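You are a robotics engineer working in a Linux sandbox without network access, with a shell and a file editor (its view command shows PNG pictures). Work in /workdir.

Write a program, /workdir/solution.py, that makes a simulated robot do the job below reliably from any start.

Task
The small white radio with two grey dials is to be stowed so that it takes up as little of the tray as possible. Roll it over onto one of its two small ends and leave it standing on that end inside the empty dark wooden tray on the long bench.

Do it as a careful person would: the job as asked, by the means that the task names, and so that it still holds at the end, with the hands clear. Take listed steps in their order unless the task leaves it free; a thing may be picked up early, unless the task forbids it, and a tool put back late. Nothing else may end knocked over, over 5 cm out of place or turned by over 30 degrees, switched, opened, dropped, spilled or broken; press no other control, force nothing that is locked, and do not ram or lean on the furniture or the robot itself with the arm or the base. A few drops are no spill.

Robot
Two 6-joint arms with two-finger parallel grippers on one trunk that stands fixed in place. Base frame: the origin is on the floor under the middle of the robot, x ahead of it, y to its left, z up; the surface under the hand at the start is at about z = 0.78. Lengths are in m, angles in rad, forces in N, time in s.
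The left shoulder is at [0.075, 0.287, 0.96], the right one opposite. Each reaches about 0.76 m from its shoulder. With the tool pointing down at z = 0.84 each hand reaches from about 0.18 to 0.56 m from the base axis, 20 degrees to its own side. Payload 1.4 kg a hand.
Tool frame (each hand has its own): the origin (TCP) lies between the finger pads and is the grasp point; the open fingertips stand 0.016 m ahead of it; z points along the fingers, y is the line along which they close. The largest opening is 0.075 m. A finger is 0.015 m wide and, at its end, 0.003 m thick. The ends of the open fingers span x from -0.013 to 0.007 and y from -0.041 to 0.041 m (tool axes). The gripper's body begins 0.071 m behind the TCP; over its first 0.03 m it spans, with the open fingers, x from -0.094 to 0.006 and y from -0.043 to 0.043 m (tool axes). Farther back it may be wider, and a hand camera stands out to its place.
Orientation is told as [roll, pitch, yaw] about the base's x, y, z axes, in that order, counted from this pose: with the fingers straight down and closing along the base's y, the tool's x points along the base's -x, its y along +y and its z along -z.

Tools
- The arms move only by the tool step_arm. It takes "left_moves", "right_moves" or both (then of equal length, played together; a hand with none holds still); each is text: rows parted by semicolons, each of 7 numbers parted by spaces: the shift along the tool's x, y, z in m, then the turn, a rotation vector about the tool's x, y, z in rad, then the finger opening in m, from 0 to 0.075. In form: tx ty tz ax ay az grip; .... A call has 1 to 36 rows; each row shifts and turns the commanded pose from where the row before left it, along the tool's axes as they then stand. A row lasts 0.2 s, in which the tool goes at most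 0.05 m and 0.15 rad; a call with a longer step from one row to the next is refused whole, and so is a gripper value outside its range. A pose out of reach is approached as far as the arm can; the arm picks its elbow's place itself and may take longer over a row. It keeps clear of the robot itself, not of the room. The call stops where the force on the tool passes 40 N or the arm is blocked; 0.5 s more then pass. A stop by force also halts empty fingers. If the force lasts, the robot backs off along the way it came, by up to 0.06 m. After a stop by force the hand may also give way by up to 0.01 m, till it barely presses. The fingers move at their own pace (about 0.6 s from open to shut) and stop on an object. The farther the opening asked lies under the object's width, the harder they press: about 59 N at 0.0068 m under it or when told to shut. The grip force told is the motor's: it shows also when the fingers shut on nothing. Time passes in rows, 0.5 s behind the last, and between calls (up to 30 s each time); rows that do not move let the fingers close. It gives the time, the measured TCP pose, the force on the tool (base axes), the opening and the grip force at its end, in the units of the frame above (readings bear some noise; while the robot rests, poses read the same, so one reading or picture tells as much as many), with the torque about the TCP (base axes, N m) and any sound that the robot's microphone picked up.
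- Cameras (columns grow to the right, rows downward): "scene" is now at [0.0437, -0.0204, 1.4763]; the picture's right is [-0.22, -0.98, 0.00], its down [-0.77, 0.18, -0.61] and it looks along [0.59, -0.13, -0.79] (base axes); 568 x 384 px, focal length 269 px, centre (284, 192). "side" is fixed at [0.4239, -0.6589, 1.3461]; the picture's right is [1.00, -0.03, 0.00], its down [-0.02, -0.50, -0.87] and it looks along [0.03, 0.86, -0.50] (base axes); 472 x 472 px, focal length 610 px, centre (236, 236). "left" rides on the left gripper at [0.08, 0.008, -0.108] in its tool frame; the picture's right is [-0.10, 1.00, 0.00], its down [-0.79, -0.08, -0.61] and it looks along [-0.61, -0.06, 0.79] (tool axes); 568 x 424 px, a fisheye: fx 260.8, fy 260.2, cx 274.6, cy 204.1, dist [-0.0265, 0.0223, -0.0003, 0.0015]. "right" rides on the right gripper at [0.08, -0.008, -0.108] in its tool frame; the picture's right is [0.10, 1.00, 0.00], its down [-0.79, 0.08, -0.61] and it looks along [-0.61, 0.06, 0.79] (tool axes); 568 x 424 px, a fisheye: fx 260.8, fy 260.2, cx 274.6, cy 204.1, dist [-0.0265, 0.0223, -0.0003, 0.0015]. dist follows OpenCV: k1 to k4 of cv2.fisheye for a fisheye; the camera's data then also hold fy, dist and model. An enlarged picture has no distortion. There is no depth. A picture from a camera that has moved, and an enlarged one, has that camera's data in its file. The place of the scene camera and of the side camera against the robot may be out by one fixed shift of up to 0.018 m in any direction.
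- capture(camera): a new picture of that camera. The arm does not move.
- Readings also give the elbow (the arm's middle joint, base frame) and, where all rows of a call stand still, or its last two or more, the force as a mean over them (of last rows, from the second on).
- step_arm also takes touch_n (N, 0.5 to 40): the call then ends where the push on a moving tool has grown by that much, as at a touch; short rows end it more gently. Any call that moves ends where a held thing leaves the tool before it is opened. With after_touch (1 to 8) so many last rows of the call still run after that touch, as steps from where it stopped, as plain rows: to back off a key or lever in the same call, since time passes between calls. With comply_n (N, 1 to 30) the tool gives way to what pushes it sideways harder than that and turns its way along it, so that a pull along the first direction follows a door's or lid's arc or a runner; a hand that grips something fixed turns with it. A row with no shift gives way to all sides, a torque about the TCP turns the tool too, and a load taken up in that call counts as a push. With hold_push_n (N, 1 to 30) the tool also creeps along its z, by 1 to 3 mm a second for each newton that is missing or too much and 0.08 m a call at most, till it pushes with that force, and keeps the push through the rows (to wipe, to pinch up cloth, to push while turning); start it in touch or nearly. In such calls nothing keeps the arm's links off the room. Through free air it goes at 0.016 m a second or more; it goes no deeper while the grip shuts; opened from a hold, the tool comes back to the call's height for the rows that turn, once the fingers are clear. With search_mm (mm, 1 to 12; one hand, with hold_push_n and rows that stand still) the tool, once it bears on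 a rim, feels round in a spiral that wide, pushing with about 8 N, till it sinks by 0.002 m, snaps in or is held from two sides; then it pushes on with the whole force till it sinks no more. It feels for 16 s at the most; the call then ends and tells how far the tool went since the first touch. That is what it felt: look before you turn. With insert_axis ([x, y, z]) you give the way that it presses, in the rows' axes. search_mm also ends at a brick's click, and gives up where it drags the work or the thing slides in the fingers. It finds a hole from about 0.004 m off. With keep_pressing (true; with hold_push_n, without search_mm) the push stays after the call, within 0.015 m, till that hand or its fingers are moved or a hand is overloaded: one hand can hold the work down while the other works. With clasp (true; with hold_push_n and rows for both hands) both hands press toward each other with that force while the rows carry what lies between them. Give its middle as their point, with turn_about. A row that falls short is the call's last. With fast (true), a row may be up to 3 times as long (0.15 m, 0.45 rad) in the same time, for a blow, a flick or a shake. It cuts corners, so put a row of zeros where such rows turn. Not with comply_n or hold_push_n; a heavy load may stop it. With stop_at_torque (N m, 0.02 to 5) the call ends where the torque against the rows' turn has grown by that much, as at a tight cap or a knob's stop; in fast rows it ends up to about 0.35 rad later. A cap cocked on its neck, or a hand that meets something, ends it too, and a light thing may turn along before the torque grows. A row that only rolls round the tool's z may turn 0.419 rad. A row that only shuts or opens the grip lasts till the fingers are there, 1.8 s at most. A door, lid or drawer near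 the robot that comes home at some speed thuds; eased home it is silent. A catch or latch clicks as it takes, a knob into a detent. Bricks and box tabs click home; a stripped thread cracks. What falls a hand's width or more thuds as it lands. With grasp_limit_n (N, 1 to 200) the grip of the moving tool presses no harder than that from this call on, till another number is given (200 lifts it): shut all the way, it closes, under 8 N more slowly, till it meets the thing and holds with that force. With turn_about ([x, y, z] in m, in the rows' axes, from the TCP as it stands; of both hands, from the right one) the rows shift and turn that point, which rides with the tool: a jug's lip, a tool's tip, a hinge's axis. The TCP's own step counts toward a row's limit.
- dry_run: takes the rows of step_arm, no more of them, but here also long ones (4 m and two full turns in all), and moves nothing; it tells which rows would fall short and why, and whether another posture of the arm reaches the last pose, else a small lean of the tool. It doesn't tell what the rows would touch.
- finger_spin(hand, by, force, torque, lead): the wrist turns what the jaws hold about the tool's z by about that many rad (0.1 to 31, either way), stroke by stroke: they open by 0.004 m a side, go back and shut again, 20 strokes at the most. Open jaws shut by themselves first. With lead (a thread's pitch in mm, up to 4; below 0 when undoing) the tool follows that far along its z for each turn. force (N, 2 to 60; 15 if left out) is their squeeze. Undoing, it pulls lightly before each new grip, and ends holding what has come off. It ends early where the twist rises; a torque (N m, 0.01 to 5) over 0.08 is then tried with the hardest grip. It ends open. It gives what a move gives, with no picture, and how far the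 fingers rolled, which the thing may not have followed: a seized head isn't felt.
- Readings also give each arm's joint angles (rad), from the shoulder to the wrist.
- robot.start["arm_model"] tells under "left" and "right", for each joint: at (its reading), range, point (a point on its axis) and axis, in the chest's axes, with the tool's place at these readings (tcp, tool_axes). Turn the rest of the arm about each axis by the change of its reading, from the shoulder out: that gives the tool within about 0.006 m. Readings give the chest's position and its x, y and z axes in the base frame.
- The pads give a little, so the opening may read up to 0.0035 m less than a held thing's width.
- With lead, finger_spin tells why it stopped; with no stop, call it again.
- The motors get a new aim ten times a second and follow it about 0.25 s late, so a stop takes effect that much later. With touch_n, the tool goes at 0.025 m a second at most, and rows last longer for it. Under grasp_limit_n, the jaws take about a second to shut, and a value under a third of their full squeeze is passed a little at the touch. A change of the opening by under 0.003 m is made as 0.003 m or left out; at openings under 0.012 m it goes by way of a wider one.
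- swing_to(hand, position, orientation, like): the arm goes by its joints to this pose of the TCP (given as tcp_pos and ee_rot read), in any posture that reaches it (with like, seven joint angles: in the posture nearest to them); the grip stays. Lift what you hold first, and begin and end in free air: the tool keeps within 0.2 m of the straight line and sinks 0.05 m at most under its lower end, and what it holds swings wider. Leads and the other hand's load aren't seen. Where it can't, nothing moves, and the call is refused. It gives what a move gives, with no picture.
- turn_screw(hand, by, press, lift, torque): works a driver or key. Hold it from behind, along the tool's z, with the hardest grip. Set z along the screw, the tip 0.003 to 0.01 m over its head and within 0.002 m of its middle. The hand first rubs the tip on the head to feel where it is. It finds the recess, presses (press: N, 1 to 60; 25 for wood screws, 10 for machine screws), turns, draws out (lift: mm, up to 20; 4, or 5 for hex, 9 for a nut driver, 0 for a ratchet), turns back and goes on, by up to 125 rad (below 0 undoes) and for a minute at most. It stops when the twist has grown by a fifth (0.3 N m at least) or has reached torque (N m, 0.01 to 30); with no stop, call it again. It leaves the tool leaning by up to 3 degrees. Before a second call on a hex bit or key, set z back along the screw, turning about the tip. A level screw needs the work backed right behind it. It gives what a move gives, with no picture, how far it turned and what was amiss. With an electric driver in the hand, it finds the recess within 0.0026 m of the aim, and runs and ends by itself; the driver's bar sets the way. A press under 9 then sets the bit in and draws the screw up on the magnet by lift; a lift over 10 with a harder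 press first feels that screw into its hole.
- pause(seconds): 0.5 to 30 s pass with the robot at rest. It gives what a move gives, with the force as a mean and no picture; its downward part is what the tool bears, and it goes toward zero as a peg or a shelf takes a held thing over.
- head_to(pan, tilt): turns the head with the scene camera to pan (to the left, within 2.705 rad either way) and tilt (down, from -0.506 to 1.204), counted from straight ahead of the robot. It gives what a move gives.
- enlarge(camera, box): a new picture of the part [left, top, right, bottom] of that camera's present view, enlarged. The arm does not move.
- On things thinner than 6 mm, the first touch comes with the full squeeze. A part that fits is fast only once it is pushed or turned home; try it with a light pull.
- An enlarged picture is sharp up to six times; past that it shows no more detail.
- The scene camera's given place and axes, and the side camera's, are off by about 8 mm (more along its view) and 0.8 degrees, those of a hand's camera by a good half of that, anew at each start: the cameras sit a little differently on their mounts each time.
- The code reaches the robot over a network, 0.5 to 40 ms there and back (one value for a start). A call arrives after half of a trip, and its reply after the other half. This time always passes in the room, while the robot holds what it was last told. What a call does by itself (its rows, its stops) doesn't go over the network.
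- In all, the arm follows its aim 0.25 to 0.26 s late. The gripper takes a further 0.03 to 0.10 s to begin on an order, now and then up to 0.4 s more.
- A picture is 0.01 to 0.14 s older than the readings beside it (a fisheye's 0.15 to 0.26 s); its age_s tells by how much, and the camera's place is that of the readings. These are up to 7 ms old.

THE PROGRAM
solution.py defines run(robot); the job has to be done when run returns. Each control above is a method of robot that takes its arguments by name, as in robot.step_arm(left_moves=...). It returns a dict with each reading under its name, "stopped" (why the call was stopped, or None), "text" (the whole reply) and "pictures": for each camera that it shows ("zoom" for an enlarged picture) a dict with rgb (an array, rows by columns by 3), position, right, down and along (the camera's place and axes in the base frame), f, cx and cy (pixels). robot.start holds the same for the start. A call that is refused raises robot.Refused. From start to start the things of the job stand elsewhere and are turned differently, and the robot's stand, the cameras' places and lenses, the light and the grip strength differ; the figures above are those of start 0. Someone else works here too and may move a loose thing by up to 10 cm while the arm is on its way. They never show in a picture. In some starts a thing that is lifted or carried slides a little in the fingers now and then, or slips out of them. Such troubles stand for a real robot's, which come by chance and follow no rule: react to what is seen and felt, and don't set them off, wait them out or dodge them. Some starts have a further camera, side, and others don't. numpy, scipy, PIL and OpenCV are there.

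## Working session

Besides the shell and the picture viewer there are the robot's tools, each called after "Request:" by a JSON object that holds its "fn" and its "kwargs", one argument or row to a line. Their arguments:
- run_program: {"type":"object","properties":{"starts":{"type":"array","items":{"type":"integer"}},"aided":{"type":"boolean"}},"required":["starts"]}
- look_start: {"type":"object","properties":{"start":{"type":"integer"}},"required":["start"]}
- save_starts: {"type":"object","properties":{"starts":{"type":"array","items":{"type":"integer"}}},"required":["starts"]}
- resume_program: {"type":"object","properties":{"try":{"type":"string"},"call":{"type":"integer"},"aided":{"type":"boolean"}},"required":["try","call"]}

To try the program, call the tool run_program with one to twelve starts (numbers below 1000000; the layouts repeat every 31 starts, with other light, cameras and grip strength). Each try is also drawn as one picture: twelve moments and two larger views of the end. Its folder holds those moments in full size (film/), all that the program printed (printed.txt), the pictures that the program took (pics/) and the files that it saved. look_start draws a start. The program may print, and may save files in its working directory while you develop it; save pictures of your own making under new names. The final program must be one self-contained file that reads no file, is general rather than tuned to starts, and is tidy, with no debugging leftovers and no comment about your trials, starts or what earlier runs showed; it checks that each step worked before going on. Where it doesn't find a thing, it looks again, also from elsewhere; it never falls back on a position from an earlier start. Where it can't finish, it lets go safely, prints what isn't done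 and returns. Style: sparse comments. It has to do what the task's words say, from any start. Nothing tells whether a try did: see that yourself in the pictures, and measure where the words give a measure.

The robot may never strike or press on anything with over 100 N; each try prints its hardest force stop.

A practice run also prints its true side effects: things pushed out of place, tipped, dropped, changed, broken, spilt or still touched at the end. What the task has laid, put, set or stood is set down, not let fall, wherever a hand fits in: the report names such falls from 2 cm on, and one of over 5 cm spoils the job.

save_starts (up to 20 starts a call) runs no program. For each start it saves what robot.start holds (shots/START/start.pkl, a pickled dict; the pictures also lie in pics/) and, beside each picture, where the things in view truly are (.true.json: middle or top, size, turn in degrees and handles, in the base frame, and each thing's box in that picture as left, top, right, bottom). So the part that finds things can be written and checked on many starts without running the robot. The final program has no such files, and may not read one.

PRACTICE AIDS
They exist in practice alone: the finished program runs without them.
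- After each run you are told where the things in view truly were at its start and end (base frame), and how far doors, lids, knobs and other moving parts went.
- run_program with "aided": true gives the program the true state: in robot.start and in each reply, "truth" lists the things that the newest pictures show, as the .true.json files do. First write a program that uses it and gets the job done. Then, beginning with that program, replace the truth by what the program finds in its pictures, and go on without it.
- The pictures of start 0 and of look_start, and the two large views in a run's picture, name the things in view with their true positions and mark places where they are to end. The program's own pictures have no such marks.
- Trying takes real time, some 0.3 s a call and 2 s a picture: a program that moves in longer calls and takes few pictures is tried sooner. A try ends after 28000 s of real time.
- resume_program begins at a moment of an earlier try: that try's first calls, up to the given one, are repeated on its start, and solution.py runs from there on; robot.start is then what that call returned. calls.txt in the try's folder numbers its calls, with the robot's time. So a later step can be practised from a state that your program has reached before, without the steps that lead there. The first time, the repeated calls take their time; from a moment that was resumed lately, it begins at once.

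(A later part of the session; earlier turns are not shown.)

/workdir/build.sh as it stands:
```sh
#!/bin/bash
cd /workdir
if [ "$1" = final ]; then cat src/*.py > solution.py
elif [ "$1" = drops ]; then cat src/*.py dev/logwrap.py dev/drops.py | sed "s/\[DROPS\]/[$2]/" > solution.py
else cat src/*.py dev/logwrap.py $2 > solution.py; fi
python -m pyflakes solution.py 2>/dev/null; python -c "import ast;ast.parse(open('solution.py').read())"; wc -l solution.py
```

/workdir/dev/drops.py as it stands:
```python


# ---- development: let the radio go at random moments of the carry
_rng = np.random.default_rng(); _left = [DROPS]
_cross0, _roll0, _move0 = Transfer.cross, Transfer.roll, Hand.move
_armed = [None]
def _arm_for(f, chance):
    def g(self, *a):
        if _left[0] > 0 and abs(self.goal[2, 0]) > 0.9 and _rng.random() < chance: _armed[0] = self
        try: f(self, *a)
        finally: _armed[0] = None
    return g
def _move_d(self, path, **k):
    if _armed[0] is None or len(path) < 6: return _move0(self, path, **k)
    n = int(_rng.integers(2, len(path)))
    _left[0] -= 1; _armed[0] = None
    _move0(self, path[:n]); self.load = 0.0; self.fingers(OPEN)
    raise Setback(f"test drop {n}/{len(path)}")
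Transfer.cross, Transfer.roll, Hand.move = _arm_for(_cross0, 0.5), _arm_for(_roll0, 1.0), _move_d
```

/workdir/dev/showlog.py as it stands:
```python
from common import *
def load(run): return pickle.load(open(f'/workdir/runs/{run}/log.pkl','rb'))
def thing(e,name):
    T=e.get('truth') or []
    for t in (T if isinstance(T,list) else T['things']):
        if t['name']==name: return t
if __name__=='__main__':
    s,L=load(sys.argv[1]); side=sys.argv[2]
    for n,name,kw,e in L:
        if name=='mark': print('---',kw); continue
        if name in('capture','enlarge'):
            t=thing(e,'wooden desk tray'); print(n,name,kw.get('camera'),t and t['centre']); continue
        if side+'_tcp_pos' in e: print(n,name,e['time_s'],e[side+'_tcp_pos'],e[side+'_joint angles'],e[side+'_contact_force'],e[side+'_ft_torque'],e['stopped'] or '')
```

Request:
{"fn": "run_program", "kwargs": {
  "starts": [120,121,122,123,124,125,126,128,129,130,131,132],
  "aided": false
}}

```text
start 120: the program ran to its end; ended at 76 s after 40 calls; force stops 0; side effects: none; picture: runs/048_start120/film.png
truly, at the start (base frame, m): battery radio middle [0.524, -0.108, 0.815], turned 7.0 degrees; wooden desk tray middle [0.346, 0.126, 0.807], turned -161.0 degrees; postal scale tare key middle [0.502, -0.445, 0.81], slid to -0.0 (shut 0.0, open 0.002); battery radio volume dial middle [0.492, -0.115, 0.858], turned to 0.0 degrees (shut 0.0, open 240.0); battery radio tuning dial middle [0.557, -0.107, 0.858], turned to 0.0 degrees (shut 0.0, open 270.0); postal scale middle [0.58, -0.39, 0.799], turned -90.0 degrees; visitor badge middle [0.51, -0.23, 0.78], turned -87.0 degrees
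truly, at the end (base frame, m): battery radio middle [0.398, 0.121, 0.859], turned -29.0 degrees; wooden desk tray middle [0.346, 0.126, 0.807], turned -161.0 degrees; postal scale tare key middle [0.502, -0.445, 0.81], slid to -0.0 (shut 0.0, open 0.002); battery radio volume dial middle [0.356, 0.133, 0.892], turned to 0.0 degrees (shut 0.0, open 240.0); taxi receipt middle [0.52, 0.43, 0.781], its own corners [[0.48, 0.462, 0.78], [0.475, 0.405, 0.78], [0.56, 0.398, 0.78], [0.565, 0.455, 0.78]], 100% lying open; battery radio tuning dial middle [0.356, 0.133, 0.826], turned to 0.0 degrees (shut 0.0, open 270.0); postal scale middle [0.58, -0.39, 0.799], turned -90.0 degrees; visitor badge middle [0.51, -0.23, 0.78], turned -87.0 degrees; top bench drawer near the plant middle [0.438, 0.38, 0.64], slid to 0.0 (shut 0.0, open 0.39)
truly, parts that move: postal scale tare key slides from 0 (shut) to 2 (open) mm: -0 at the start, -0 to -0 on the way, -0 at the end; battery radio volume dial turns from 0 (shut) to 240 (open) degrees: 0 at the start, 0 to 0 on the way, 0 at the end; battery radio tuning dial turns from 0 (shut) to 270 (open) degrees: 0 at the start, 0 to 0 on the way, 0 at the end; top bench drawer near the plant slides from 0 (shut) to 390 (open) mm: 0 at the start, 0 to 0 on the way, 0 at the end; label printer print key slides from 0 (shut) to 2 (open) mm: -0 at the start, -0 to -0 on the way, -0 at the end; label printer lid turns from 0 (shut) to 95 (open) degrees: -0 at the start, -0 to -0 on the way, -0 at the end
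Done: the radio stands on its end inside the tray.

start 121: the program ran to its end; ended at 146 s after 82 calls; force stops 0; side effects: none; picture: runs/048_start121/film.png
truly, at the start (base frame, m): battery radio middle [0.565, -0.212, 0.815], turned -145.0 degrees; wooden desk tray middle [0.395, 0.062, 0.807], turned -13.0 degrees; battery radio tuning dial middle [0.536, -0.228, 0.858], turned to 0.0 degrees (shut 0.0, open 270.0); taxi receipt middle [0.52, 0.33, 0.781], its own corners [[0.48, 0.362, 0.78], [0.475, 0.305, 0.78], [0.56, 0.298, 0.78], [0.565, 0.355, 0.78]], 100% lying open; visitor badge middle [0.51, -0.33, 0.78], turned -87.0 degrees; battery radio volume dial middle [0.59, -0.191, 0.858], turned to 0.0 degrees (shut 0.0, open 240.0); top bench drawer near the plant middle [0.438, 0.28, 0.64], slid to 0.0 (shut 0.0, open 0.39); postal scale tare key middle [0.502, -0.545, 0.81], slid to -0.0 (shut 0.0, open 0.002); postal scale middle [0.58, -0.49, 0.799], turned -90.0 degrees
truly, at the end (base frame, m): battery radio middle [0.396, 0.063, 0.859], turned -64.0 degrees; wooden desk tray middle [0.395, 0.062, 0.807], turned -13.0 degrees; postal scale tare key middle [0.502, -0.545, 0.81], slid to -0.0 (shut 0.0, open 0.002); visitor badge middle [0.51, -0.33, 0.78], turned -87.0 degrees; taxi receipt middle [0.52, 0.33, 0.781], its own corners [[0.48, 0.362, 0.78], [0.475, 0.305, 0.78], [0.56, 0.298, 0.78], [0.565, 0.355, 0.78]], 100% lying open; postal scale middle [0.58, -0.49, 0.799], turned -90.0 degrees; top bench drawer near the plant middle [0.438, 0.28, 0.64], slid to 0.0 (shut 0.0, open 0.39); battery radio tuning dial middle [0.414, 0.023, 0.892], turned to 0.0 degrees (shut 0.0, open 270.0)
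truly, parts that move: battery radio tuning dial turns from 0 (shut) to 270 (open) degrees: 0 at the start, 0 to 0 on the way, 0 at the end; battery radio volume dial turns from 0 (shut) to 240 (open) degrees: 0 at the start, 0 to 0 on the way, 0 at the end; top bench drawer near the plant slides from 0 (shut) to 390 (open) mm: 0 at the start, 0 to 0 on the way, 0 at the end; postal scale tare key slides from 0 (shut) to 2 (open) mm: -0 at the start, -0 to -0 on the way, -0 at the end; label printer print key slides from 0 (shut) to 2 (open) mm: -0 at the start, -0 to -0 on the way, -0 at the end; plant leaf turns from -40 (shut) to 40 (open) degrees: -0.1 at the start, -0.1 to -0.1 on the way, -0.1 at the end; label printer lid turns from 0 (shut) to 95 (open) degrees: -0 at the start, -0 to -0 on the way, -0 at the end; sharpener crank turns from 0 (shut) to 360 (open) degrees: 0 at the start, 0 to 0 on the way, 0 at the end
Setback: the right arm stopped: stopped in row 5 (right hand): the held thing left the tool; the commanded pose is now the measured one.
Setback: the right arm stopped: stopped in row 9 (right hand): the held thing left the tool; the commanded pose is now the measured one.
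Done: the radio stands on its end inside the tray.

start 122: the program ran to its end; ended at 110 s after 61 calls; force stops 0; side effects: none; picture: runs/048_start122/film.png
truly, at the start (base frame, m): battery radio middle [0.503, -0.226, 0.815], turned -20.0 degrees; wooden desk tray middle [0.407, 0.109, 0.807], turned 81.0 degrees; taxi receipt middle [0.52, 0.33, 0.781], its own corners [[0.48, 0.362, 0.78], [0.475, 0.306, 0.78], [0.56, 0.298, 0.78], [0.565, 0.355, 0.78]], 100% lying open; postal scale tare key middle [0.502, -0.545, 0.81], slid to -0.0 (shut 0.0, open 0.002); battery radio volume dial middle [0.471, -0.217, 0.858], turned to 0.0 degrees (shut 0.0, open 240.0); top bench drawer near the plant middle [0.438, 0.28, 0.64], slid to 0.0 (shut 0.0, open 0.39); visitor badge middle [0.51, -0.33, 0.78], turned -87.0 degrees; postal scale middle [0.58, -0.49, 0.799], turned -90.0 degrees; battery radio tuning dial middle [0.533, -0.24, 0.858], turned to 0.0 degrees (shut 0.0, open 270.0)
truly, at the end (base frame, m): battery radio middle [0.422, 0.061, 0.859], turned 22.0 degrees; wooden desk tray middle [0.407, 0.109, 0.807], turned 81.0 degrees; postal scale tare key middle [0.502, -0.545, 0.81], slid to -0.0 (shut 0.0, open 0.002); visitor badge middle [0.51, -0.33, 0.78], turned -87.0 degrees; taxi receipt middle [0.52, 0.33, 0.781], its own corners [[0.48, 0.362, 0.78], [0.475, 0.306, 0.78], [0.56, 0.298, 0.78], [0.565, 0.355, 0.78]], 100% lying open; postal scale middle [0.58, -0.49, 0.799], turned -90.0 degrees; battery radio volume dial middle [0.382, 0.079, 0.892], turned to 0.0 degrees (shut 0.0, open 240.0); battery radio tuning dial middle [0.382, 0.079, 0.826], turned to 0.0 degrees (shut 0.0, open 270.0); plant leaf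 middle [0.2, 0.831, 0.917], turned to -0.1 degrees (shut -40.0, open 40.0); top bench drawer near the plant middle [0.438, 0.28, 0.64], slid to 0.0 (shut 0.0, open 0.39)
truly, parts that move: postal scale tare key slides from 0 (shut) to 2 (open) mm: -0 at the start, -0 to -0 on the way, -0 at the end; battery radio volume dial turns from 0 (shut) to 240 (open) degrees: 0 at the start, 0 to 0 on the way, 0 at the end; top bench drawer near the plant slides from 0 (shut) to 390 (open) mm: 0 at the start, 0 to 0 on the way, 0 at the end; battery radio tuning dial turns from 0 (shut) to 270 (open) degrees: 0 at the start, 0 to 0 on the way, 0 at the end; plant leaf turns from -40 (shut) to 40 (open) degrees: -0.1 at the start, -0.1 to -0.1 on the way, -0.1 at the end; label printer print key slides from 0 (shut) to 2 (open) mm: -0 at the start, -0 to -0 on the way, -0 at the end
Setback: the right arm stopped: stopped in row 7 (right hand): the held thing left the tool; the commanded pose is now the measured one.
Done: the radio stands on its end inside the tray.

start 123: the program ran to its end; ended at 85 s after 44 calls; force stops 0; side effects: none; picture: runs/048_start123/film.png
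truly, at the start (base frame, m): battery radio middle [0.542, 0.005, 0.815], turned -94.0 degrees; wooden desk tray middle [0.327, 0.135, 0.807], turned 179.0 degrees; battery radio tuning dial middle [0.537, -0.028, 0.858], turned to -0.0 degrees (shut 0.0, open 270.0); battery radio volume dial middle [0.541, 0.038, 0.858], turned to -0.0 degrees (shut 0.0, open 240.0); visitor badge middle [0.51, -0.28, 0.78], turned -87.0 degrees
truly, at the end (base frame, m): battery radio middle [0.332, 0.111, 0.859], turned -94.0 degrees; wooden desk tray middle [0.327, 0.135, 0.807], turned 179.0 degrees; battery radio volume dial middle [0.336, 0.155, 0.892], turned to 0.0 degrees (shut 0.0, open 240.0); postal scale tare key middle [0.502, -0.495, 0.81], slid to -0.0 (shut 0.0, open 0.002); battery radio tuning dial middle [0.336, 0.155, 0.826], turned to 0.0 degrees (shut 0.0, open 270.0); taxi receipt middle [0.52, 0.38, 0.781], its own corners [[0.48, 0.412, 0.78], [0.475, 0.355, 0.78], [0.56, 0.348, 0.78], [0.565, 0.405, 0.78]], 100% lying open; visitor badge middle [0.51, -0.28, 0.78], turned -87.0 degrees; postal scale middle [0.58, -0.44, 0.799], turned -90.0 degrees; top bench drawer near the plant middle [0.438, 0.33, 0.64], slid to 0.0 (shut 0.0, open 0.39)
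truly, parts that move: battery radio tuning dial turns from 0 (shut) to 270 (open) degrees: -0 at the start, -0 to -0 on the way, 0 at the end; battery radio volume dial turns from 0 (shut) to 240 (open) degrees: -0 at the start, -0 to -0 on the way, 0 at the end; top bench drawer near the plant slides from 0 (shut) to 390 (open) mm: 0 at the start, 0 to 0 on the way, 0 at the end; postal scale tare key slides from 0 (shut) to 2 (open) mm: -0 at the start, -0 to -0 on the way, -0 at the end; heavy stapler lever turns from 0 (shut) to 50 (open) degrees: -0 at the start, -0 to -0 on the way, -0 at the end; two-hole punch lever turns from 0 (shut) to 50 (open) degrees: -0 at the start, -0 to -0 on the way, -0 at the end
Done: the radio stands on its end inside the tray.

start 124: the program ran to its end; ended at 82 s after 42 calls; force stops 0; side effects: none; picture: runs/048_start124/film.png
truly, at the start (base frame, m): battery radio middle [0.58, -0.125, 0.815], turned -53.0 degrees; wooden desk tray middle [0.45, 0.1, 0.807], turned 90.0 degrees; postal scale tare key middle [0.502, -0.545, 0.81], slid to -0.0 (shut 0.0, open 0.002); battery radio volume dial middle [0.558, -0.1, 0.858], turned to -0.0 degrees (shut 0.0, open 240.0); visitor badge middle [0.51, -0.33, 0.78], turned -87.0 degrees; postal scale middle [0.58, -0.49, 0.799], turned -90.0 degrees; battery radio tuning dial middle [0.597, -0.153, 0.858], turned to -0.0 degrees (shut 0.0, open 270.0); taxi receipt middle [0.52, 0.33, 0.781], its own corners [[0.48, 0.362, 0.78], [0.475, 0.305, 0.78], [0.56, 0.298, 0.78], [0.565, 0.355, 0.78]], 100% lying open
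truly, at the end (base frame, m): battery radio middle [0.472, 0.049, 0.859], turned 29.0 degrees; wooden desk tray middle [0.45, 0.1, 0.807], turned 90.0 degrees; postal scale tare key middle [0.502, -0.545, 0.81], slid to -0.0 (shut 0.0, open 0.002); visitor badge middle [0.51, -0.33, 0.78], turned -87.0 degrees; taxi receipt middle [0.52, 0.33, 0.781], its own corners [[0.48, 0.362, 0.78], [0.475, 0.305, 0.78], [0.56, 0.298, 0.78], [0.565, 0.355, 0.78]], 100% lying open; postal scale middle [0.58, -0.49, 0.799], turned -90.0 degrees; plant leaf middle [0.2, 0.831, 0.917], turned to -0.1 degrees (shut -40.0, open 40.0); battery radio volume dial middle [0.432, 0.066, 0.892], turned to 0.0 degrees (shut 0.0, open 240.0); top bench drawer near the plant middle [0.438, 0.28, 0.64], slid to 0.0 (shut 0.0, open 0.39); battery radio tuning dial middle [0.432, 0.066, 0.826], turned to 0.0 degrees (shut 0.0, open 270.0)
truly, parts that move: postal scale tare key slides from 0 (shut) to 2 (open) mm: -0 at the start, -0 to -0 on the way, -0 at the end; battery radio volume dial turns from 0 (shut) to 240 (open) degrees: -0 at the start, -0 to -0 on the way, 0 at the end; battery radio tuning dial turns from 0 (shut) to 270 (open) degrees: -0 at the start, -0 to -0 on the way, 0 at the end; plant leaf turns from -40 (shut) to 40 (open) degrees: -0.1 at the start, -0.1 to -0.1 on the way, -0.1 at the end; top bench drawer near the plant slides from 0 (shut) to 390 (open) mm: 0 at the start, 0 to 0 on the way, 0 at the end; two-hole punch lever turns from 0 (shut) to 50 (open) degrees: -0 at the start, -0 to -0 on the way, -0 at the end; label printer print key slides from 0 (shut) to 2 (open) mm: -0 at the start, -0 to -0 on the way, -0 at the end; heavy stapler lever turns from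 0 (shut) to 50 (open) degrees: -0 at the start, -0 to -0 on the way, -0 at the end
Done: the radio stands on its end inside the tray.

start 125: the program ran to its end; ended at 79 s after 40 calls; force stops 0; side effects: none; picture: runs/048_start125/film.png
truly, at the start (base frame, m): battery radio middle [0.539, -0.068, 0.815], turned 54.0 degrees; wooden desk tray middle [0.436, 0.173, 0.807], turned -2.0 degrees; battery radio volume dial middle [0.522, -0.097, 0.858], turned to 0.0 degrees (shut 0.0, open 240.0); battery radio tuning dial middle [0.561, -0.043, 0.858], turned to 0.0 degrees (shut 0.0, open 270.0); visitor badge middle [0.51, -0.28, 0.78], turned -87.0 degrees
truly, at the end (base frame, m): battery radio middle [0.406, 0.124, 0.859], turned 83.0 degrees; wooden desk tray middle [0.436, 0.173, 0.807], turned -2.0 degrees; postal scale tare key middle [0.502, -0.495, 0.81], slid to -0.0 (shut 0.0, open 0.002); taxi receipt middle [0.52, 0.38, 0.781], its own corners [[0.48, 0.412, 0.78], [0.475, 0.355, 0.78], [0.56, 0.348, 0.78], [0.565, 0.405, 0.78]], 100% lying open; visitor badge middle [0.51, -0.28, 0.78], turned -87.0 degrees; postal scale middle [0.58, -0.44, 0.799], turned -90.0 degrees; battery radio volume dial middle [0.418, 0.082, 0.892], turned to 0.0 degrees (shut 0.0, open 240.0); top bench drawer near the plant middle [0.438, 0.33, 0.64], slid to 0.0 (shut 0.0, open 0.39); battery radio tuning dial middle [0.418, 0.082, 0.826], turned to 0.0 degrees (shut 0.0, open 270.0)
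truly, parts that move: battery radio volume dial turns from 0 (shut) to 240 (open) degrees: 0 at the start, 0 to 0 on the way, 0 at the end; battery radio tuning dial turns from 0 (shut) to 270 (open) degrees: 0 at the start, 0 to 0 on the way, 0 at the end; top bench drawer near the plant slides from 0 (shut) to 390 (open) mm: 0 at the start, 0 to 0 on the way, 0 at the end; postal scale tare key slides from 0 (shut) to 2 (open) mm: -0 at the start, -0 to -0 on the way, -0 at the end; label printer print key slides from 0 (shut) to 2 (open) mm: -0 at the start, -0 to -0 on the way, -0 at the end
Done: the radio stands on its end inside the tray.

start 126: the program ran to its end; ended at 114 s after 57 calls; force stops 0; side effects: none; picture: runs/048_start126/film.png
truly, at the start (base frame, m): battery radio middle [0.494, -0.135, 0.815], turned 102.0 degrees; wooden desk tray middle [0.311, 0.118, 0.807], turned -87.0 degrees; battery radio tuning dial middle [0.49, -0.102, 0.858], turned to 0.0 degrees (shut 0.0, open 270.0); battery radio volume dial middle [0.504, -0.166, 0.858], turned to 0.0 degrees (shut 0.0, open 240.0); visitor badge middle [0.51, -0.28, 0.78], turned -87.0 degrees
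truly, at the end (base frame, m): battery radio middle [0.309, 0.111, 0.859], turned -162.0 degrees; wooden desk tray middle [0.311, 0.118, 0.807], turned -87.0 degrees; postal scale tare key middle [0.502, -0.495, 0.81], slid to -0.0 (shut 0.0, open 0.002); taxi receipt middle [0.52, 0.38, 0.781], its own corners [[0.48, 0.412, 0.78], [0.475, 0.356, 0.78], [0.56, 0.348, 0.78], [0.565, 0.405, 0.78]], 100% lying open; battery radio tuning dial middle [0.269, 0.095, 0.892], turned to 0.0 degrees (shut 0.0, open 270.0); visitor badge middle [0.51, -0.28, 0.78], turned -87.0 degrees; battery radio volume dial middle [0.269, 0.095, 0.826], turned to 0.0 degrees (shut 0.0, open 240.0); postal scale middle [0.58, -0.44, 0.799], turned -90.0 degrees; top bench drawer near the plant middle [0.438, 0.33, 0.64], slid to 0.0 (shut 0.0, open 0.39)
truly, parts that move: battery radio tuning dial turns from 0 (shut) to 270 (open) degrees: 0 at the start, 0 to 0 on the way, 0 at the end; battery radio volume dial turns from 0 (shut) to 240 (open) degrees: 0 at the start, 0 to 0 on the way, 0 at the end; top bench drawer near the plant slides from 0 (shut) to 390 (open) mm: 0 at the start, 0 to 0 on the way, 0 at the end; postal scale tare key slides from 0 (shut) to 2 (open) mm: -0 at the start, -0 to -0 on the way, -0 at the end; label printer print key slides from 0 (shut) to 2 (open) mm: -0 at the start, -0 to -0 on the way, -0 at the end; label printer lid turns from 0 (shut) to 95 (open) degrees: -0 at the start, -0 to -0 on the way, -0 at the end; two-hole punch lever turns from 0 (shut) to 50 (open) degrees: -0 at the start, -0 to -0 on the way, -0 at the end
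Setback: the radio is no longer where it was.
Done: the radio stands on its end inside the tray.

start 128: the program ran to its end; ended at 112 s after 63 calls; force stops 0; side effects: none; picture: runs/048_start128/film.png
truly, at the start (base frame, m): battery radio middle [0.625, -0.059, 0.815], turned -162.0 degrees; wooden desk tray middle [0.475, 0.178, 0.807], turned 94.0 degrees; postal scale tare key middle [0.552, -0.445, 0.81], slid to -0.0 (shut 0.0, open 0.002); battery radio tuning dial middle [0.593, -0.066, 0.858], turned to -0.0 degrees (shut 0.0, open 270.0); postal scale middle [0.63, -0.39, 0.799], turned -90.0 degrees; battery radio volume dial middle [0.656, -0.046, 0.858], turned to -0.0 degrees (shut 0.0, open 240.0); visitor badge middle [0.56, -0.23, 0.78], turned -87.0 degrees
truly, at the end (base frame, m): battery radio middle [0.488, 0.194, 0.859], turned -127.0 degrees; wooden desk tray middle [0.475, 0.178, 0.807], turned 94.0 degrees; postal scale tare key middle [0.552, -0.445, 0.81], slid to -0.0 (shut 0.0, open 0.002); battery radio tuning dial middle [0.462, 0.159, 0.892], turned to 0.0 degrees (shut 0.0, open 270.0); battery radio volume dial middle [0.462, 0.159, 0.826], turned to 0.0 degrees (shut 0.0, open 240.0); taxi receipt middle [0.57, 0.43, 0.781], its own corners [[0.53, 0.462, 0.78], [0.525, 0.405, 0.78], [0.61, 0.398, 0.78], [0.615, 0.455, 0.78]], 100% lying open; visitor badge middle [0.56, -0.23, 0.78], turned -87.0 degrees; postal scale middle [0.63, -0.39, 0.799], turned -90.0 degrees; top bench drawer near the plant middle [0.488, 0.38, 0.64], slid to 0.0 (shut 0.0, open 0.39)
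truly, parts that move: postal scale tare key slides from 0 (shut) to 2 (open) mm: -0 at the start, -0 to -0 on the way, -0 at the end; battery radio tuning dial turns from 0 (shut) to 270 (open) degrees: -0 at the start, -0 to -0 on the way, 0 at the end; battery radio volume dial turns from 0 (shut) to 240 (open) degrees: -0 at the start, -0 to -0 on the way, 0 at the end; top bench drawer near the plant slides from 0 (shut) to 390 (open) mm: 0 at the start, 0 to 0 on the way, 0 at the end; label printer print key slides from 0 (shut) to 2 (open) mm: -0 at the start, -0 to -0 on the way, -0 at the end; label printer lid turns from 0 (shut) to 95 (open) degrees: -0 at the start, -0 to -0 on the way, -0 at the end; two-hole punch lever turns from 0 (shut) to 50 (open) degrees: -0 at the start, -0 to -0 on the way, -0 at the end
Setback: the right arm stopped: stopped in row 7 (right hand): the held thing left the tool; the commanded pose is now the measured one.
Done: the radio stands on its end inside the tray.

start 129: the program ran to its end; ended at 77 s after 38 calls; force stops 0; side effects: none; picture: runs/048_start129/film.png
truly, at the start (base frame, m): battery radio middle [0.496, -0.02, 0.815], turned -40.0 degrees; wooden desk tray middle [0.45, 0.2, 0.807], turned 90.0 degrees; visitor badge middle [0.51, -0.23, 0.78], turned -87.0 degrees; postal scale tare key middle [0.502, -0.445, 0.81], slid to -0.0 (shut 0.0, open 0.002); postal scale middle [0.58, -0.39, 0.799], turned -90.0 degrees; battery radio tuning dial middle [0.519, -0.044, 0.858], turned to -0.0 degrees (shut 0.0, open 270.0); battery radio volume dial middle [0.469, -0.001, 0.858], turned to -0.0 degrees (shut 0.0, open 240.0); sharpener crank middle [0.68, -0.575, 0.841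], turned to 0.0 degrees (shut 0.0, open 360.0); taxi receipt middle [0.52, 0.43, 0.781], its own corners [[0.48, 0.462, 0.78], [0.475, 0.405, 0.78], [0.56, 0.398, 0.78], [0.565, 0.455, 0.78]], 100% lying open; label printer print key middle [0.838, -0.341, 0.851], slid to -0.0 (shut 0.0, open 0.002)
truly, at the end (base frame, m): battery radio middle [0.473, 0.249, 0.859], turned -4.0 degrees; wooden desk tray middle [0.45, 0.2, 0.807], turned 90.0 degrees; battery radio volume dial middle [0.443, 0.217, 0.892], turned to 0.0 degrees (shut 0.0, open 240.0); postal scale tare key middle [0.502, -0.445, 0.81], slid to -0.0 (shut 0.0, open 0.002); battery radio tuning dial middle [0.443, 0.217, 0.826], turned to 0.0 degrees (shut 0.0, open 270.0); taxi receipt middle [0.52, 0.43, 0.781], its own corners [[0.48, 0.462, 0.78], [0.475, 0.405, 0.78], [0.56, 0.398, 0.78], [0.565, 0.455, 0.78]], 100% lying open; postal scale middle [0.58, -0.39, 0.799], turned -90.0 degrees; visitor badge middle [0.51, -0.23, 0.78], turned -87.0 degrees; top bench drawer near the plant middle [0.438, 0.38, 0.64], slid to 0.0 (shut 0.0, open 0.39)
truly, parts that move: postal scale tare key slides from 0 (shut) to 2 (open) mm: -0 at the start, -0 to -0 on the way, -0 at the end; battery radio tuning dial turns from 0 (shut) to 270 (open) degrees: -0 at the start, -0 to -0 on the way, 0 at the end; battery radio volume dial turns from 0 (shut) to 240 (open) degrees: -0 at the start, -0 to -0 on the way, 0 at the end; sharpener crank turns from 0 (shut) to 360 (open) degrees: 0 at the start, 0 to 0 on the way, 0 at the end; label printer print key slides from 0 (shut) to 2 (open) mm: -0 at the start, -0 to -0 on the way, -0 at the end; top bench drawer near the plant slides from 0 (shut) to 390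 (open) mm: 0 at the start, 0 to 0 on the way, 0 at the end; heavy stapler lever turns from 0 (shut) to 50 (open) degrees: -0 at the start, -0 to -0 on the way, -0 at the end; middle bench drawer near the plant slides from 0 (shut) to 390 (open) mm: 0 at the start, 0 to 0 on the way, 0 at the end
Done: the radio stands on its end inside the tray.

start 130: the program ran to its end; ended at 72 s after 40 calls; force stops 0; side effects: none; picture: runs/048_start130/film.png
truly, at the start (base frame, m): battery radio middle [0.523, -0.153, 0.815], turned 153.0 degrees; wooden desk tray middle [0.446, 0.078, 0.807], turned 96.0 degrees; battery radio tuning dial middle [0.495, -0.135, 0.858], turned to 0.0 degrees (shut 0.0, open 270.0); battery radio volume dial middle [0.554, -0.165, 0.858], turned to 0.0 degrees (shut 0.0, open 240.0); taxi receipt middle [0.57, 0.38, 0.781], its own corners [[0.53, 0.412, 0.78], [0.525, 0.356, 0.78], [0.61, 0.348, 0.78], [0.615, 0.405, 0.78]], 100% lying open; visitor badge middle [0.56, -0.28, 0.78], turned -87.0 degrees; top bench drawer near the plant middle [0.488, 0.33, 0.64], slid to 0.0 (shut 0.0, open 0.39)
truly, at the end (base frame, m): battery radio middle [0.422, 0.124, 0.859], turned -64.0 degrees; wooden desk tray middle [0.446, 0.078, 0.807], turned 96.0 degrees; postal scale tare key middle [0.552, -0.495, 0.81], slid to -0.0 (shut 0.0, open 0.002); taxi receipt middle [0.57, 0.38, 0.781], its own corners [[0.53, 0.412, 0.78], [0.525, 0.356, 0.78], [0.61, 0.348, 0.78], [0.615, 0.405, 0.78]], 100% lying open; visitor badge middle [0.56, -0.28, 0.78], turned -87.0 degrees; battery radio tuning dial middle [0.44, 0.084, 0.892], turned to 0.0 degrees (shut 0.0, open 270.0); postal scale middle [0.63, -0.44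, 0.799], turned -90.0 degrees; battery radio volume dial middle [0.44, 0.084, 0.826], turned to 0.0 degrees (shut 0.0, open 240.0); top bench drawer near the plant middle [0.488, 0.33, 0.64], slid to 0.0 (shut 0.0, open 0.39)
truly, parts that move: battery radio tuning dial turns from 0 (shut) to 270 (open) degrees: 0 at the start, 0 to 0 on the way, 0 at the end; battery radio volume dial turns from 0 (shut) to 240 (open) degrees: 0 at the start, 0 to 0 on the way, 0 at the end; top bench drawer near the plant slides from 0 (shut) to 390 (open) mm: 0 at the start, 0 to 0 on the way, 0 at the end; postal scale tare key slides from 0 (shut) to 2 (open) mm: -0 at the start, -0 to -0 on the way, -0 at the end
Done: the radio stands on its end inside the tray.

start 131: the program ran to its end; ended at 110 s after 56 calls; force stops 0; side effects: none; picture: runs/048_start131/film.png
truly, at the start (base frame, m): battery radio middle [0.548, -0.125, 0.815], turned -46.0 degrees; wooden desk tray middle [0.4, 0.1, 0.807], turned 90.0 degrees; battery radio volume dial middle [0.523, -0.103, 0.858], turned to -0.0 degrees (shut 0.0, open 240.0); battery radio tuning dial middle [0.569, -0.15, 0.858], turned to -0.0 degrees (shut 0.0, open 270.0); visitor badge middle [0.46, -0.33, 0.78], turned -87.0 degrees; taxi receipt middle [0.47, 0.33, 0.781], its own corners [[0.43, 0.362, 0.78], [0.425, 0.306, 0.78], [0.51, 0.298, 0.78], [0.515, 0.355, 0.78]], 100% lying open
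truly, at the end (base frame, m): battery radio middle [0.447, 0.076, 0.859], turned -11.0 degrees; wooden desk tray middle [0.4, 0.1, 0.807], turned 90.0 degrees; postal scale tare key middle [0.452, -0.545, 0.81], slid to -0.0 (shut 0.0, open 0.002); visitor badge middle [0.46, -0.33, 0.78], turned -87.0 degrees; taxi receipt middle [0.47, 0.33, 0.781], its own corners [[0.43, 0.362, 0.78], [0.425, 0.306, 0.78], [0.51, 0.298, 0.78], [0.515, 0.355, 0.78]], 100% lying open; postal scale middle [0.53, -0.49, 0.799], turned -90.0 degrees; battery radio volume dial middle [0.407, 0.093, 0.892], turned to 0.0 degrees (shut 0.0, open 240.0); battery radio tuning dial middle [0.407, 0.093, 0.826], turned to 0.0 degrees (shut 0.0, open 270.0)
truly, parts that move: battery radio volume dial turns from 0 (shut) to 240 (open) degrees: -0 at the start, -0 to -0 on the way, 0 at the end; battery radio tuning dial turns from 0 (shut) to 270 (open) degrees: -0 at the start, -0 to -0 on the way, 0 at the end; plant leaf turns from -40 (shut) to 40 (open) degrees: -0.1 at the start, -0.1 to -0.1 on the way, -0.1 at the end; postal scale tare key slides from 0 (shut) to 2 (open) mm: -0 at the start, -0 to -0 on the way, -0 at the end; two-hole punch lever turns from 0 (shut) to 50 (open) degrees: -0 at the start, -0 to -0 on the way, -0 at the end; label printer print key slides from 0 (shut) to 2 (open) mm: -0 at the start, -0 to -0 on the way, -0 at the end; heavy stapler lever turns from 0 (shut) to 50 (open) degrees: -0 at the start, -0 to -0 on the way, -0 at the end
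Setback: the radio is no longer where it was.
Done: the radio stands on its end inside the tray.

start 132: the program ran to its end; ended at 234 s after 132 calls; force stops 0; side effects: none; picture: runs/048_start132/film.png
truly, at the start (base frame, m): battery radio middle [0.518, -0.075, 0.815], turned 109.0 degrees; wooden desk tray middle [0.36, 0.172, 0.807], turned 172.0 degrees; postal scale tare key middle [0.502, -0.495, 0.81], slid to -0.0 (shut 0.0, open 0.002); battery radio tuning dial middle [0.51, -0.043, 0.858], turned to 0.0 degrees (shut 0.0, open 270.0); battery radio volume dial middle [0.532, -0.105, 0.858], turned to 0.0 degrees (shut 0.0, open 240.0); visitor badge middle [0.51, -0.28, 0.78], turned -87.0 degrees; postal scale middle [0.58, -0.44, 0.799], turned -90.0 degrees
truly, at the end (base frame, m): battery radio middle [0.356, 0.147, 0.859], turned 116.0 degrees; wooden desk tray middle [0.36, 0.172, 0.807], turned 172.0 degrees; battery radio tuning dial middle [0.346, 0.189, 0.892], turned to 0.0 degrees (shut 0.0, open 270.0); battery radio volume dial middle [0.346, 0.189, 0.826], turned to 0.0 degrees (shut 0.0, open 240.0); postal scale tare key middle [0.502, -0.495, 0.81], slid to -0.0 (shut 0.0, open 0.002); taxi receipt middle [0.52, 0.38, 0.781], its own corners [[0.48, 0.412, 0.78], [0.475, 0.355, 0.78], [0.56, 0.348, 0.78], [0.565, 0.405, 0.78]], 100% lying open; visitor badge middle [0.51, -0.28, 0.78], turned -87.0 degrees; postal scale middle [0.58, -0.44, 0.799], turned -90.0 degrees; top bench drawer near the plant middle [0.438, 0.33, 0.64], slid to 0.0 (shut 0.0, open 0.39)
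truly, parts that move: postal scale tare key slides from 0 (shut) to 2 (open) mm: -0 at the start, -0 to -0 on the way, -0 at the end; battery radio tuning dial turns from 0 (shut) to 270 (open) degrees: 0 at the start, 0 to 0 on the way, 0 at the end; battery radio volume dial turns from 0 (shut) to 240 (open) degrees: 0 at the start, 0 to 0 on the way, 0 at the end; top bench drawer near the plant slides from 0 (shut) to 390 (open) mm: 0 at the start, 0 to 0 on the way, 0 at the end
Setback: the radio would not come to stand upright in the tray.
Done: the radio stands on its end inside the tray.
```

View /workdir/runs/048_start132/film.png

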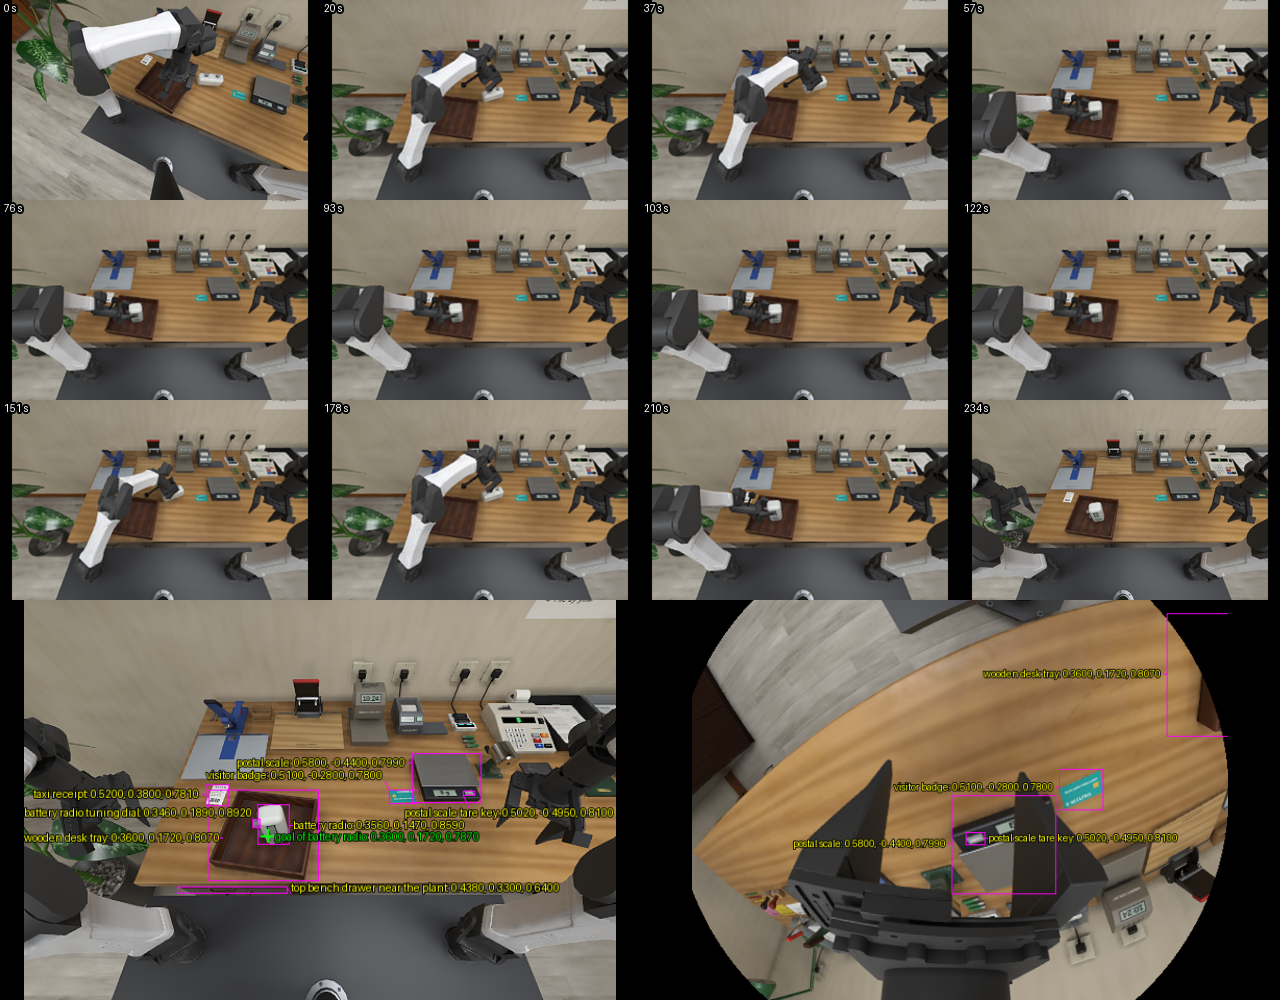

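```bash
cd /workdir && ls runs/048_start132/pics | grep png | tr '\n' ' '; echo; awk '{printf "%s:%s:%s ",$1,$2,substr($4,1,4)}' runs/048_start132/calls.txt; cat dev/w3.py
```

```text
000_left.png 000_right.png 000_scene.png 000_side.png 005_scene.png 006_zoom.png 010_left.png 012_left.png 017_left.png 019_left.png 025_left.png 031_left.png 035_left.png 044_left.png 048_left.png 057_left.png 061_left.png 071_left.png 075_left.png 085_left.png 089_left.png 098_left.png 106_left.png 120_scene.png 121_zoom.png 125_left.png 127_left.png 129_left.png 131_left.png 137_left.png 142_left.png 146_left.png 152_left.png 159_scene.png 160_zoom.png 
1:5.3:step 2:7.7:step 3:9.0:head 4:9.0:capt 5:10.8:enla 6:20.2:step 7:22.2:paus 8:22.3:capt 9:24.1:step 10:24.2:capt 11:25.9:step 12:26.7:step 13:27.6:step 14:27.6:capt 15:30.2:step 16:30.2:capt 17:32.1:step 18:33.2:step 19:35.7:step 20:36.4:step 21:36.5:capt 22:37.4:step 23:41.5:step 24:43.6:paus 25:43.6:capt 26:52.3:step 27:54.3:paus 28:54.4:capt 29:57.4:step 30:58.2:step 31:60.2:step 32:62.1:step 33:63.3:step 34:64.0:step 35:64.1:capt 36:67.2:step 37:69.3:paus 38:69.3:capt 39:72.2:step 40:72.9:step 41:73.7:step 42:75.6:step 43:77.6:step 44:78.5:step 45:79.3:step 46:79.3:capt 47:82.5:step 48:84.5:paus 49:84.5:capt 50:87.5:step 51:88.2:step 52:89.0:step 53:91.0:step 54:92.9:step 55:94.0:step 56:94.7:step 57:94.7:capt 58:98.0:step 59:100.1:paus 60:100.1:capt 61:103.2:step 62:104.0:step 63:104.7:step 64:106.7:step 65:108.6:step 66:109.6:step 67:110.3:step 68:110.4:capt 69:113.7:step 70:115.8:paus 71:115.8:capt 72:118.8:step 73:119.5:step 74:120.3:step 75:122.2:step 76:124.2:step 77:125.1:step 78:125.9:step 79:125.9:capt 80:130.5:step 81:134.2:step 82:136.3:paus 83:143.1:step 84:145.1:paus 85:145.1:capt 86:148.1:step 87:148.9:step 88:150.8:step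 89:152.8:step 90:153.5:step 91:154.2:step 92:155.6:step 93:159.6:step 94:160.9:step 95:166.3:step 96:167.3:head 97:167.3:capt 98:168.6:enla 99:177.6:step 100:179.6:paus 101:179.7:capt 102:181.5:step 103:181.5:capt 104:183.1:step 105:183.1:capt 106:185.7:step 107:185.7:capt 108:187.5:step 109:189.2:step 110:191.6:step 111:192.3:step 112:192.4:capt 113:193.2:step 114:197.2:step 115:199.2:paus 116:199.2:capt 117:207.7:step 118:209.8:paus 119:209.8:capt 120:212.8:step 121:214.7:step 122:216.7:step 123:217.4:step 124:218.2:step 125:218.2:capt 126:222.1:step 127:225.9:step 128:226.8:step 129:231.6:step 130:232.6:head 131:232.7:capt 132:233.9:enla from showlog import *
s,L=load(sys.argv[1]); lo,hi=int(sys.argv[2]),int(sys.argv[3]); side=None;tool=None
from scipy.spatial.transform import Rotation
for n,name,kw,e in L:
    if name=='mark' and 'side' in e: side=e['side']
    if name!='mark' and side and side+'_tcp_pos' in e:
        tool=S.pose(Rotation.from_euler('xyz',e[side+'_ee_rot']).as_matrix()@S.TOOL_DOWN,e[side+'_tcp_pos'])
    if name=='mark' and 'room_tray' in e: tray=e['room_tray']
    if not lo<=n<=hi: continue
    if name=='mark':
        if kw=='fit': print('     fit',e['model'],e['sighting'][1].round(2),e['sighting'][2].round(2))
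        elif kw=='/sight_tray':
            rel=np.linalg.inv(e['bias']@tray)@tool@np.linalg.inv(e['grip'])
            print('--- sight_tray: rel',rel[:3,3],'tilt',np.degrees(np.arccos(abs(rel[2,0]))).round(1),'under',round(S.underside(rel)+S.TRAY.half[2]-S.TRAY_FLOOR,4),'grip',e['grip'][:3,3],np.degrees(np.arcsin(e['grip'][0,2])).round(1),'bias rot',np.degrees(Rotation.from_matrix(e['bias'][:3,:3]).as_rotvec()).round(1))
        elif kw in('/choose_goal',): print('--- goal',e['goal'][:3,3],np.degrees(np.arccos(min(1,abs(e['goal'][2,0])))).round(1))
        elif kw in('touch_down','roll','cross','put_back','setback'): print('---',kw,e.get('why',''))
        continue
    t=thing(e,'battery radio'); t=t and (t['centre'],t['yaw'],t['tilt'],t['foot_top_z'])
    if name in('capture','enlarge'): print(n,name,kw.get('camera'),t); continue
```

```bash
cd /workdir && ./build.sh dev && python - <<'E'
from PIL import Image
ims=[Image.open(f'/workdir/runs/048_start132/pics/{n}_left.png').convert('RGB') for n in ('025','035','044','071','098','152')]
w,h=ims[0].size
m=Image.new('RGB',(3*w,2*h))
for i,im in enumerate(ims): m.paste(im,((i%3)*w,(i//3)*h))
m.save('/tmp/m132.png')
E
```

```text
1405 solution.py
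```

View /tmp/m132.png

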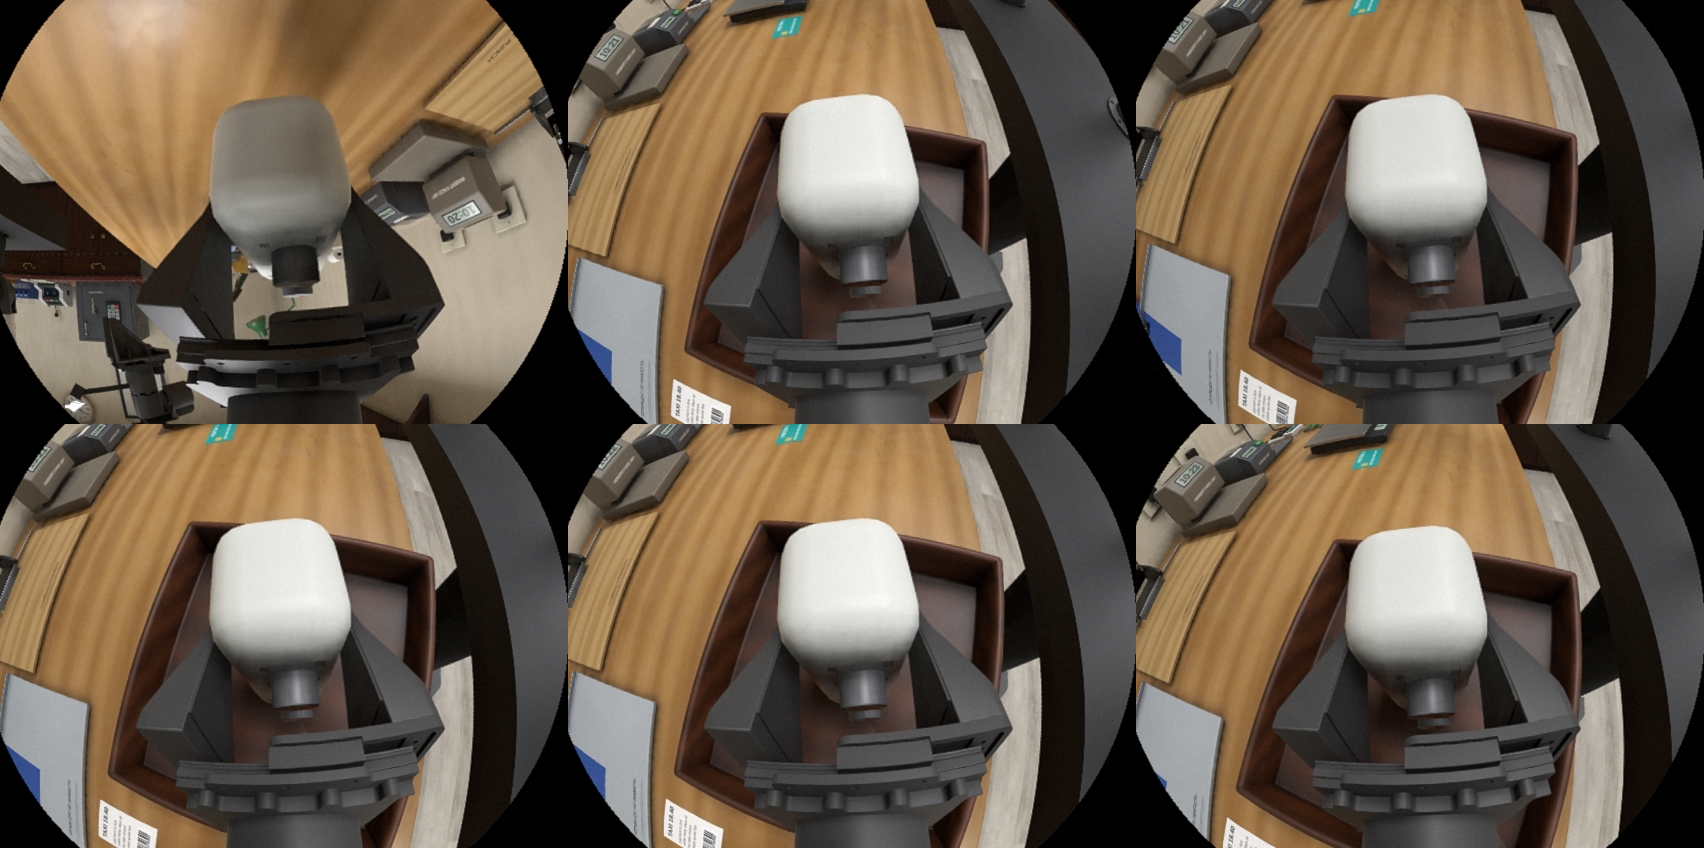

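Request:
{"fn": "run_program", "kwargs": {
  "starts": [132],
  "aided": true
}}

```text
start 132: the program ran to its end; ended at 103 s after 53 calls; force stops 0; side effects: none; picture: runs/049_start132/film.png
truly, at the start (base frame, m): battery radio middle [0.518, -0.075, 0.815], turned 109.0 degrees; wooden desk tray middle [0.36, 0.172, 0.807], turned 172.0 degrees; postal scale tare key middle [0.502, -0.495, 0.81], slid to -0.0 (shut 0.0, open 0.002); battery radio tuning dial middle [0.51, -0.043, 0.858], turned to 0.0 degrees (shut 0.0, open 270.0); battery radio volume dial middle [0.532, -0.105, 0.858], turned to 0.0 degrees (shut 0.0, open 240.0); visitor badge middle [0.51, -0.28, 0.78], turned -87.0 degrees; postal scale middle [0.58, -0.44, 0.799], turned -90.0 degrees
truly, at the end (base frame, m): battery radio middle [0.358, 0.172, 0.859], turned -146.0 degrees; wooden desk tray middle [0.36, 0.172, 0.807], turned 172.0 degrees; battery radio tuning dial middle [0.321, 0.148, 0.892], turned to 0.0 degrees (shut 0.0, open 270.0); postal scale tare key middle [0.502, -0.495, 0.81], slid to -0.0 (shut 0.0, open 0.002); battery radio volume dial middle [0.321, 0.148, 0.826], turned to 0.0 degrees (shut 0.0, open 240.0); taxi receipt middle [0.52, 0.38, 0.781], its own corners [[0.48, 0.412, 0.78], [0.475, 0.355, 0.78], [0.56, 0.348, 0.78], [0.565, 0.405, 0.78]], 100% lying open; visitor badge middle [0.51, -0.28, 0.78], turned -87.0 degrees; postal scale middle [0.58, -0.44, 0.799], turned -90.0 degrees; top bench drawer near the plant middle [0.438, 0.33, 0.64], slid to 0.0 (shut 0.0, open 0.39)
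truly, parts that move: postal scale tare key slides from 0 (shut) to 2 (open) mm: -0 at the start, -0 to -0 on the way, -0 at the end; battery radio tuning dial turns from 0 (shut) to 270 (open) degrees: 0 at the start, 0 to 0 on the way, 0 at the end; battery radio volume dial turns from 0 (shut) to 240 (open) degrees: 0 at the start, 0 to 0 on the way, 0 at the end; top bench drawer near the plant slides from 0 (shut) to 390 (open) mm: 0 at the start, 0 to 0 on the way, 0 at the end; two-hole punch lever turns from 0 (shut) to 50 (open) degrees: -0 at the start, -0 to -0 on the way, -0 at the end; label printer print key slides from 0 (shut) to 2 (open) mm: -0 at the start, -0 to -0 on the way, -0 at the end; label printer lid turns from 0 (shut) to 95 (open) degrees: -0 at the start, -0 to -0 on the way, -0 at the end
Setback: the radio is no longer where it was.
Done: the radio stands on its end inside the tray.
```

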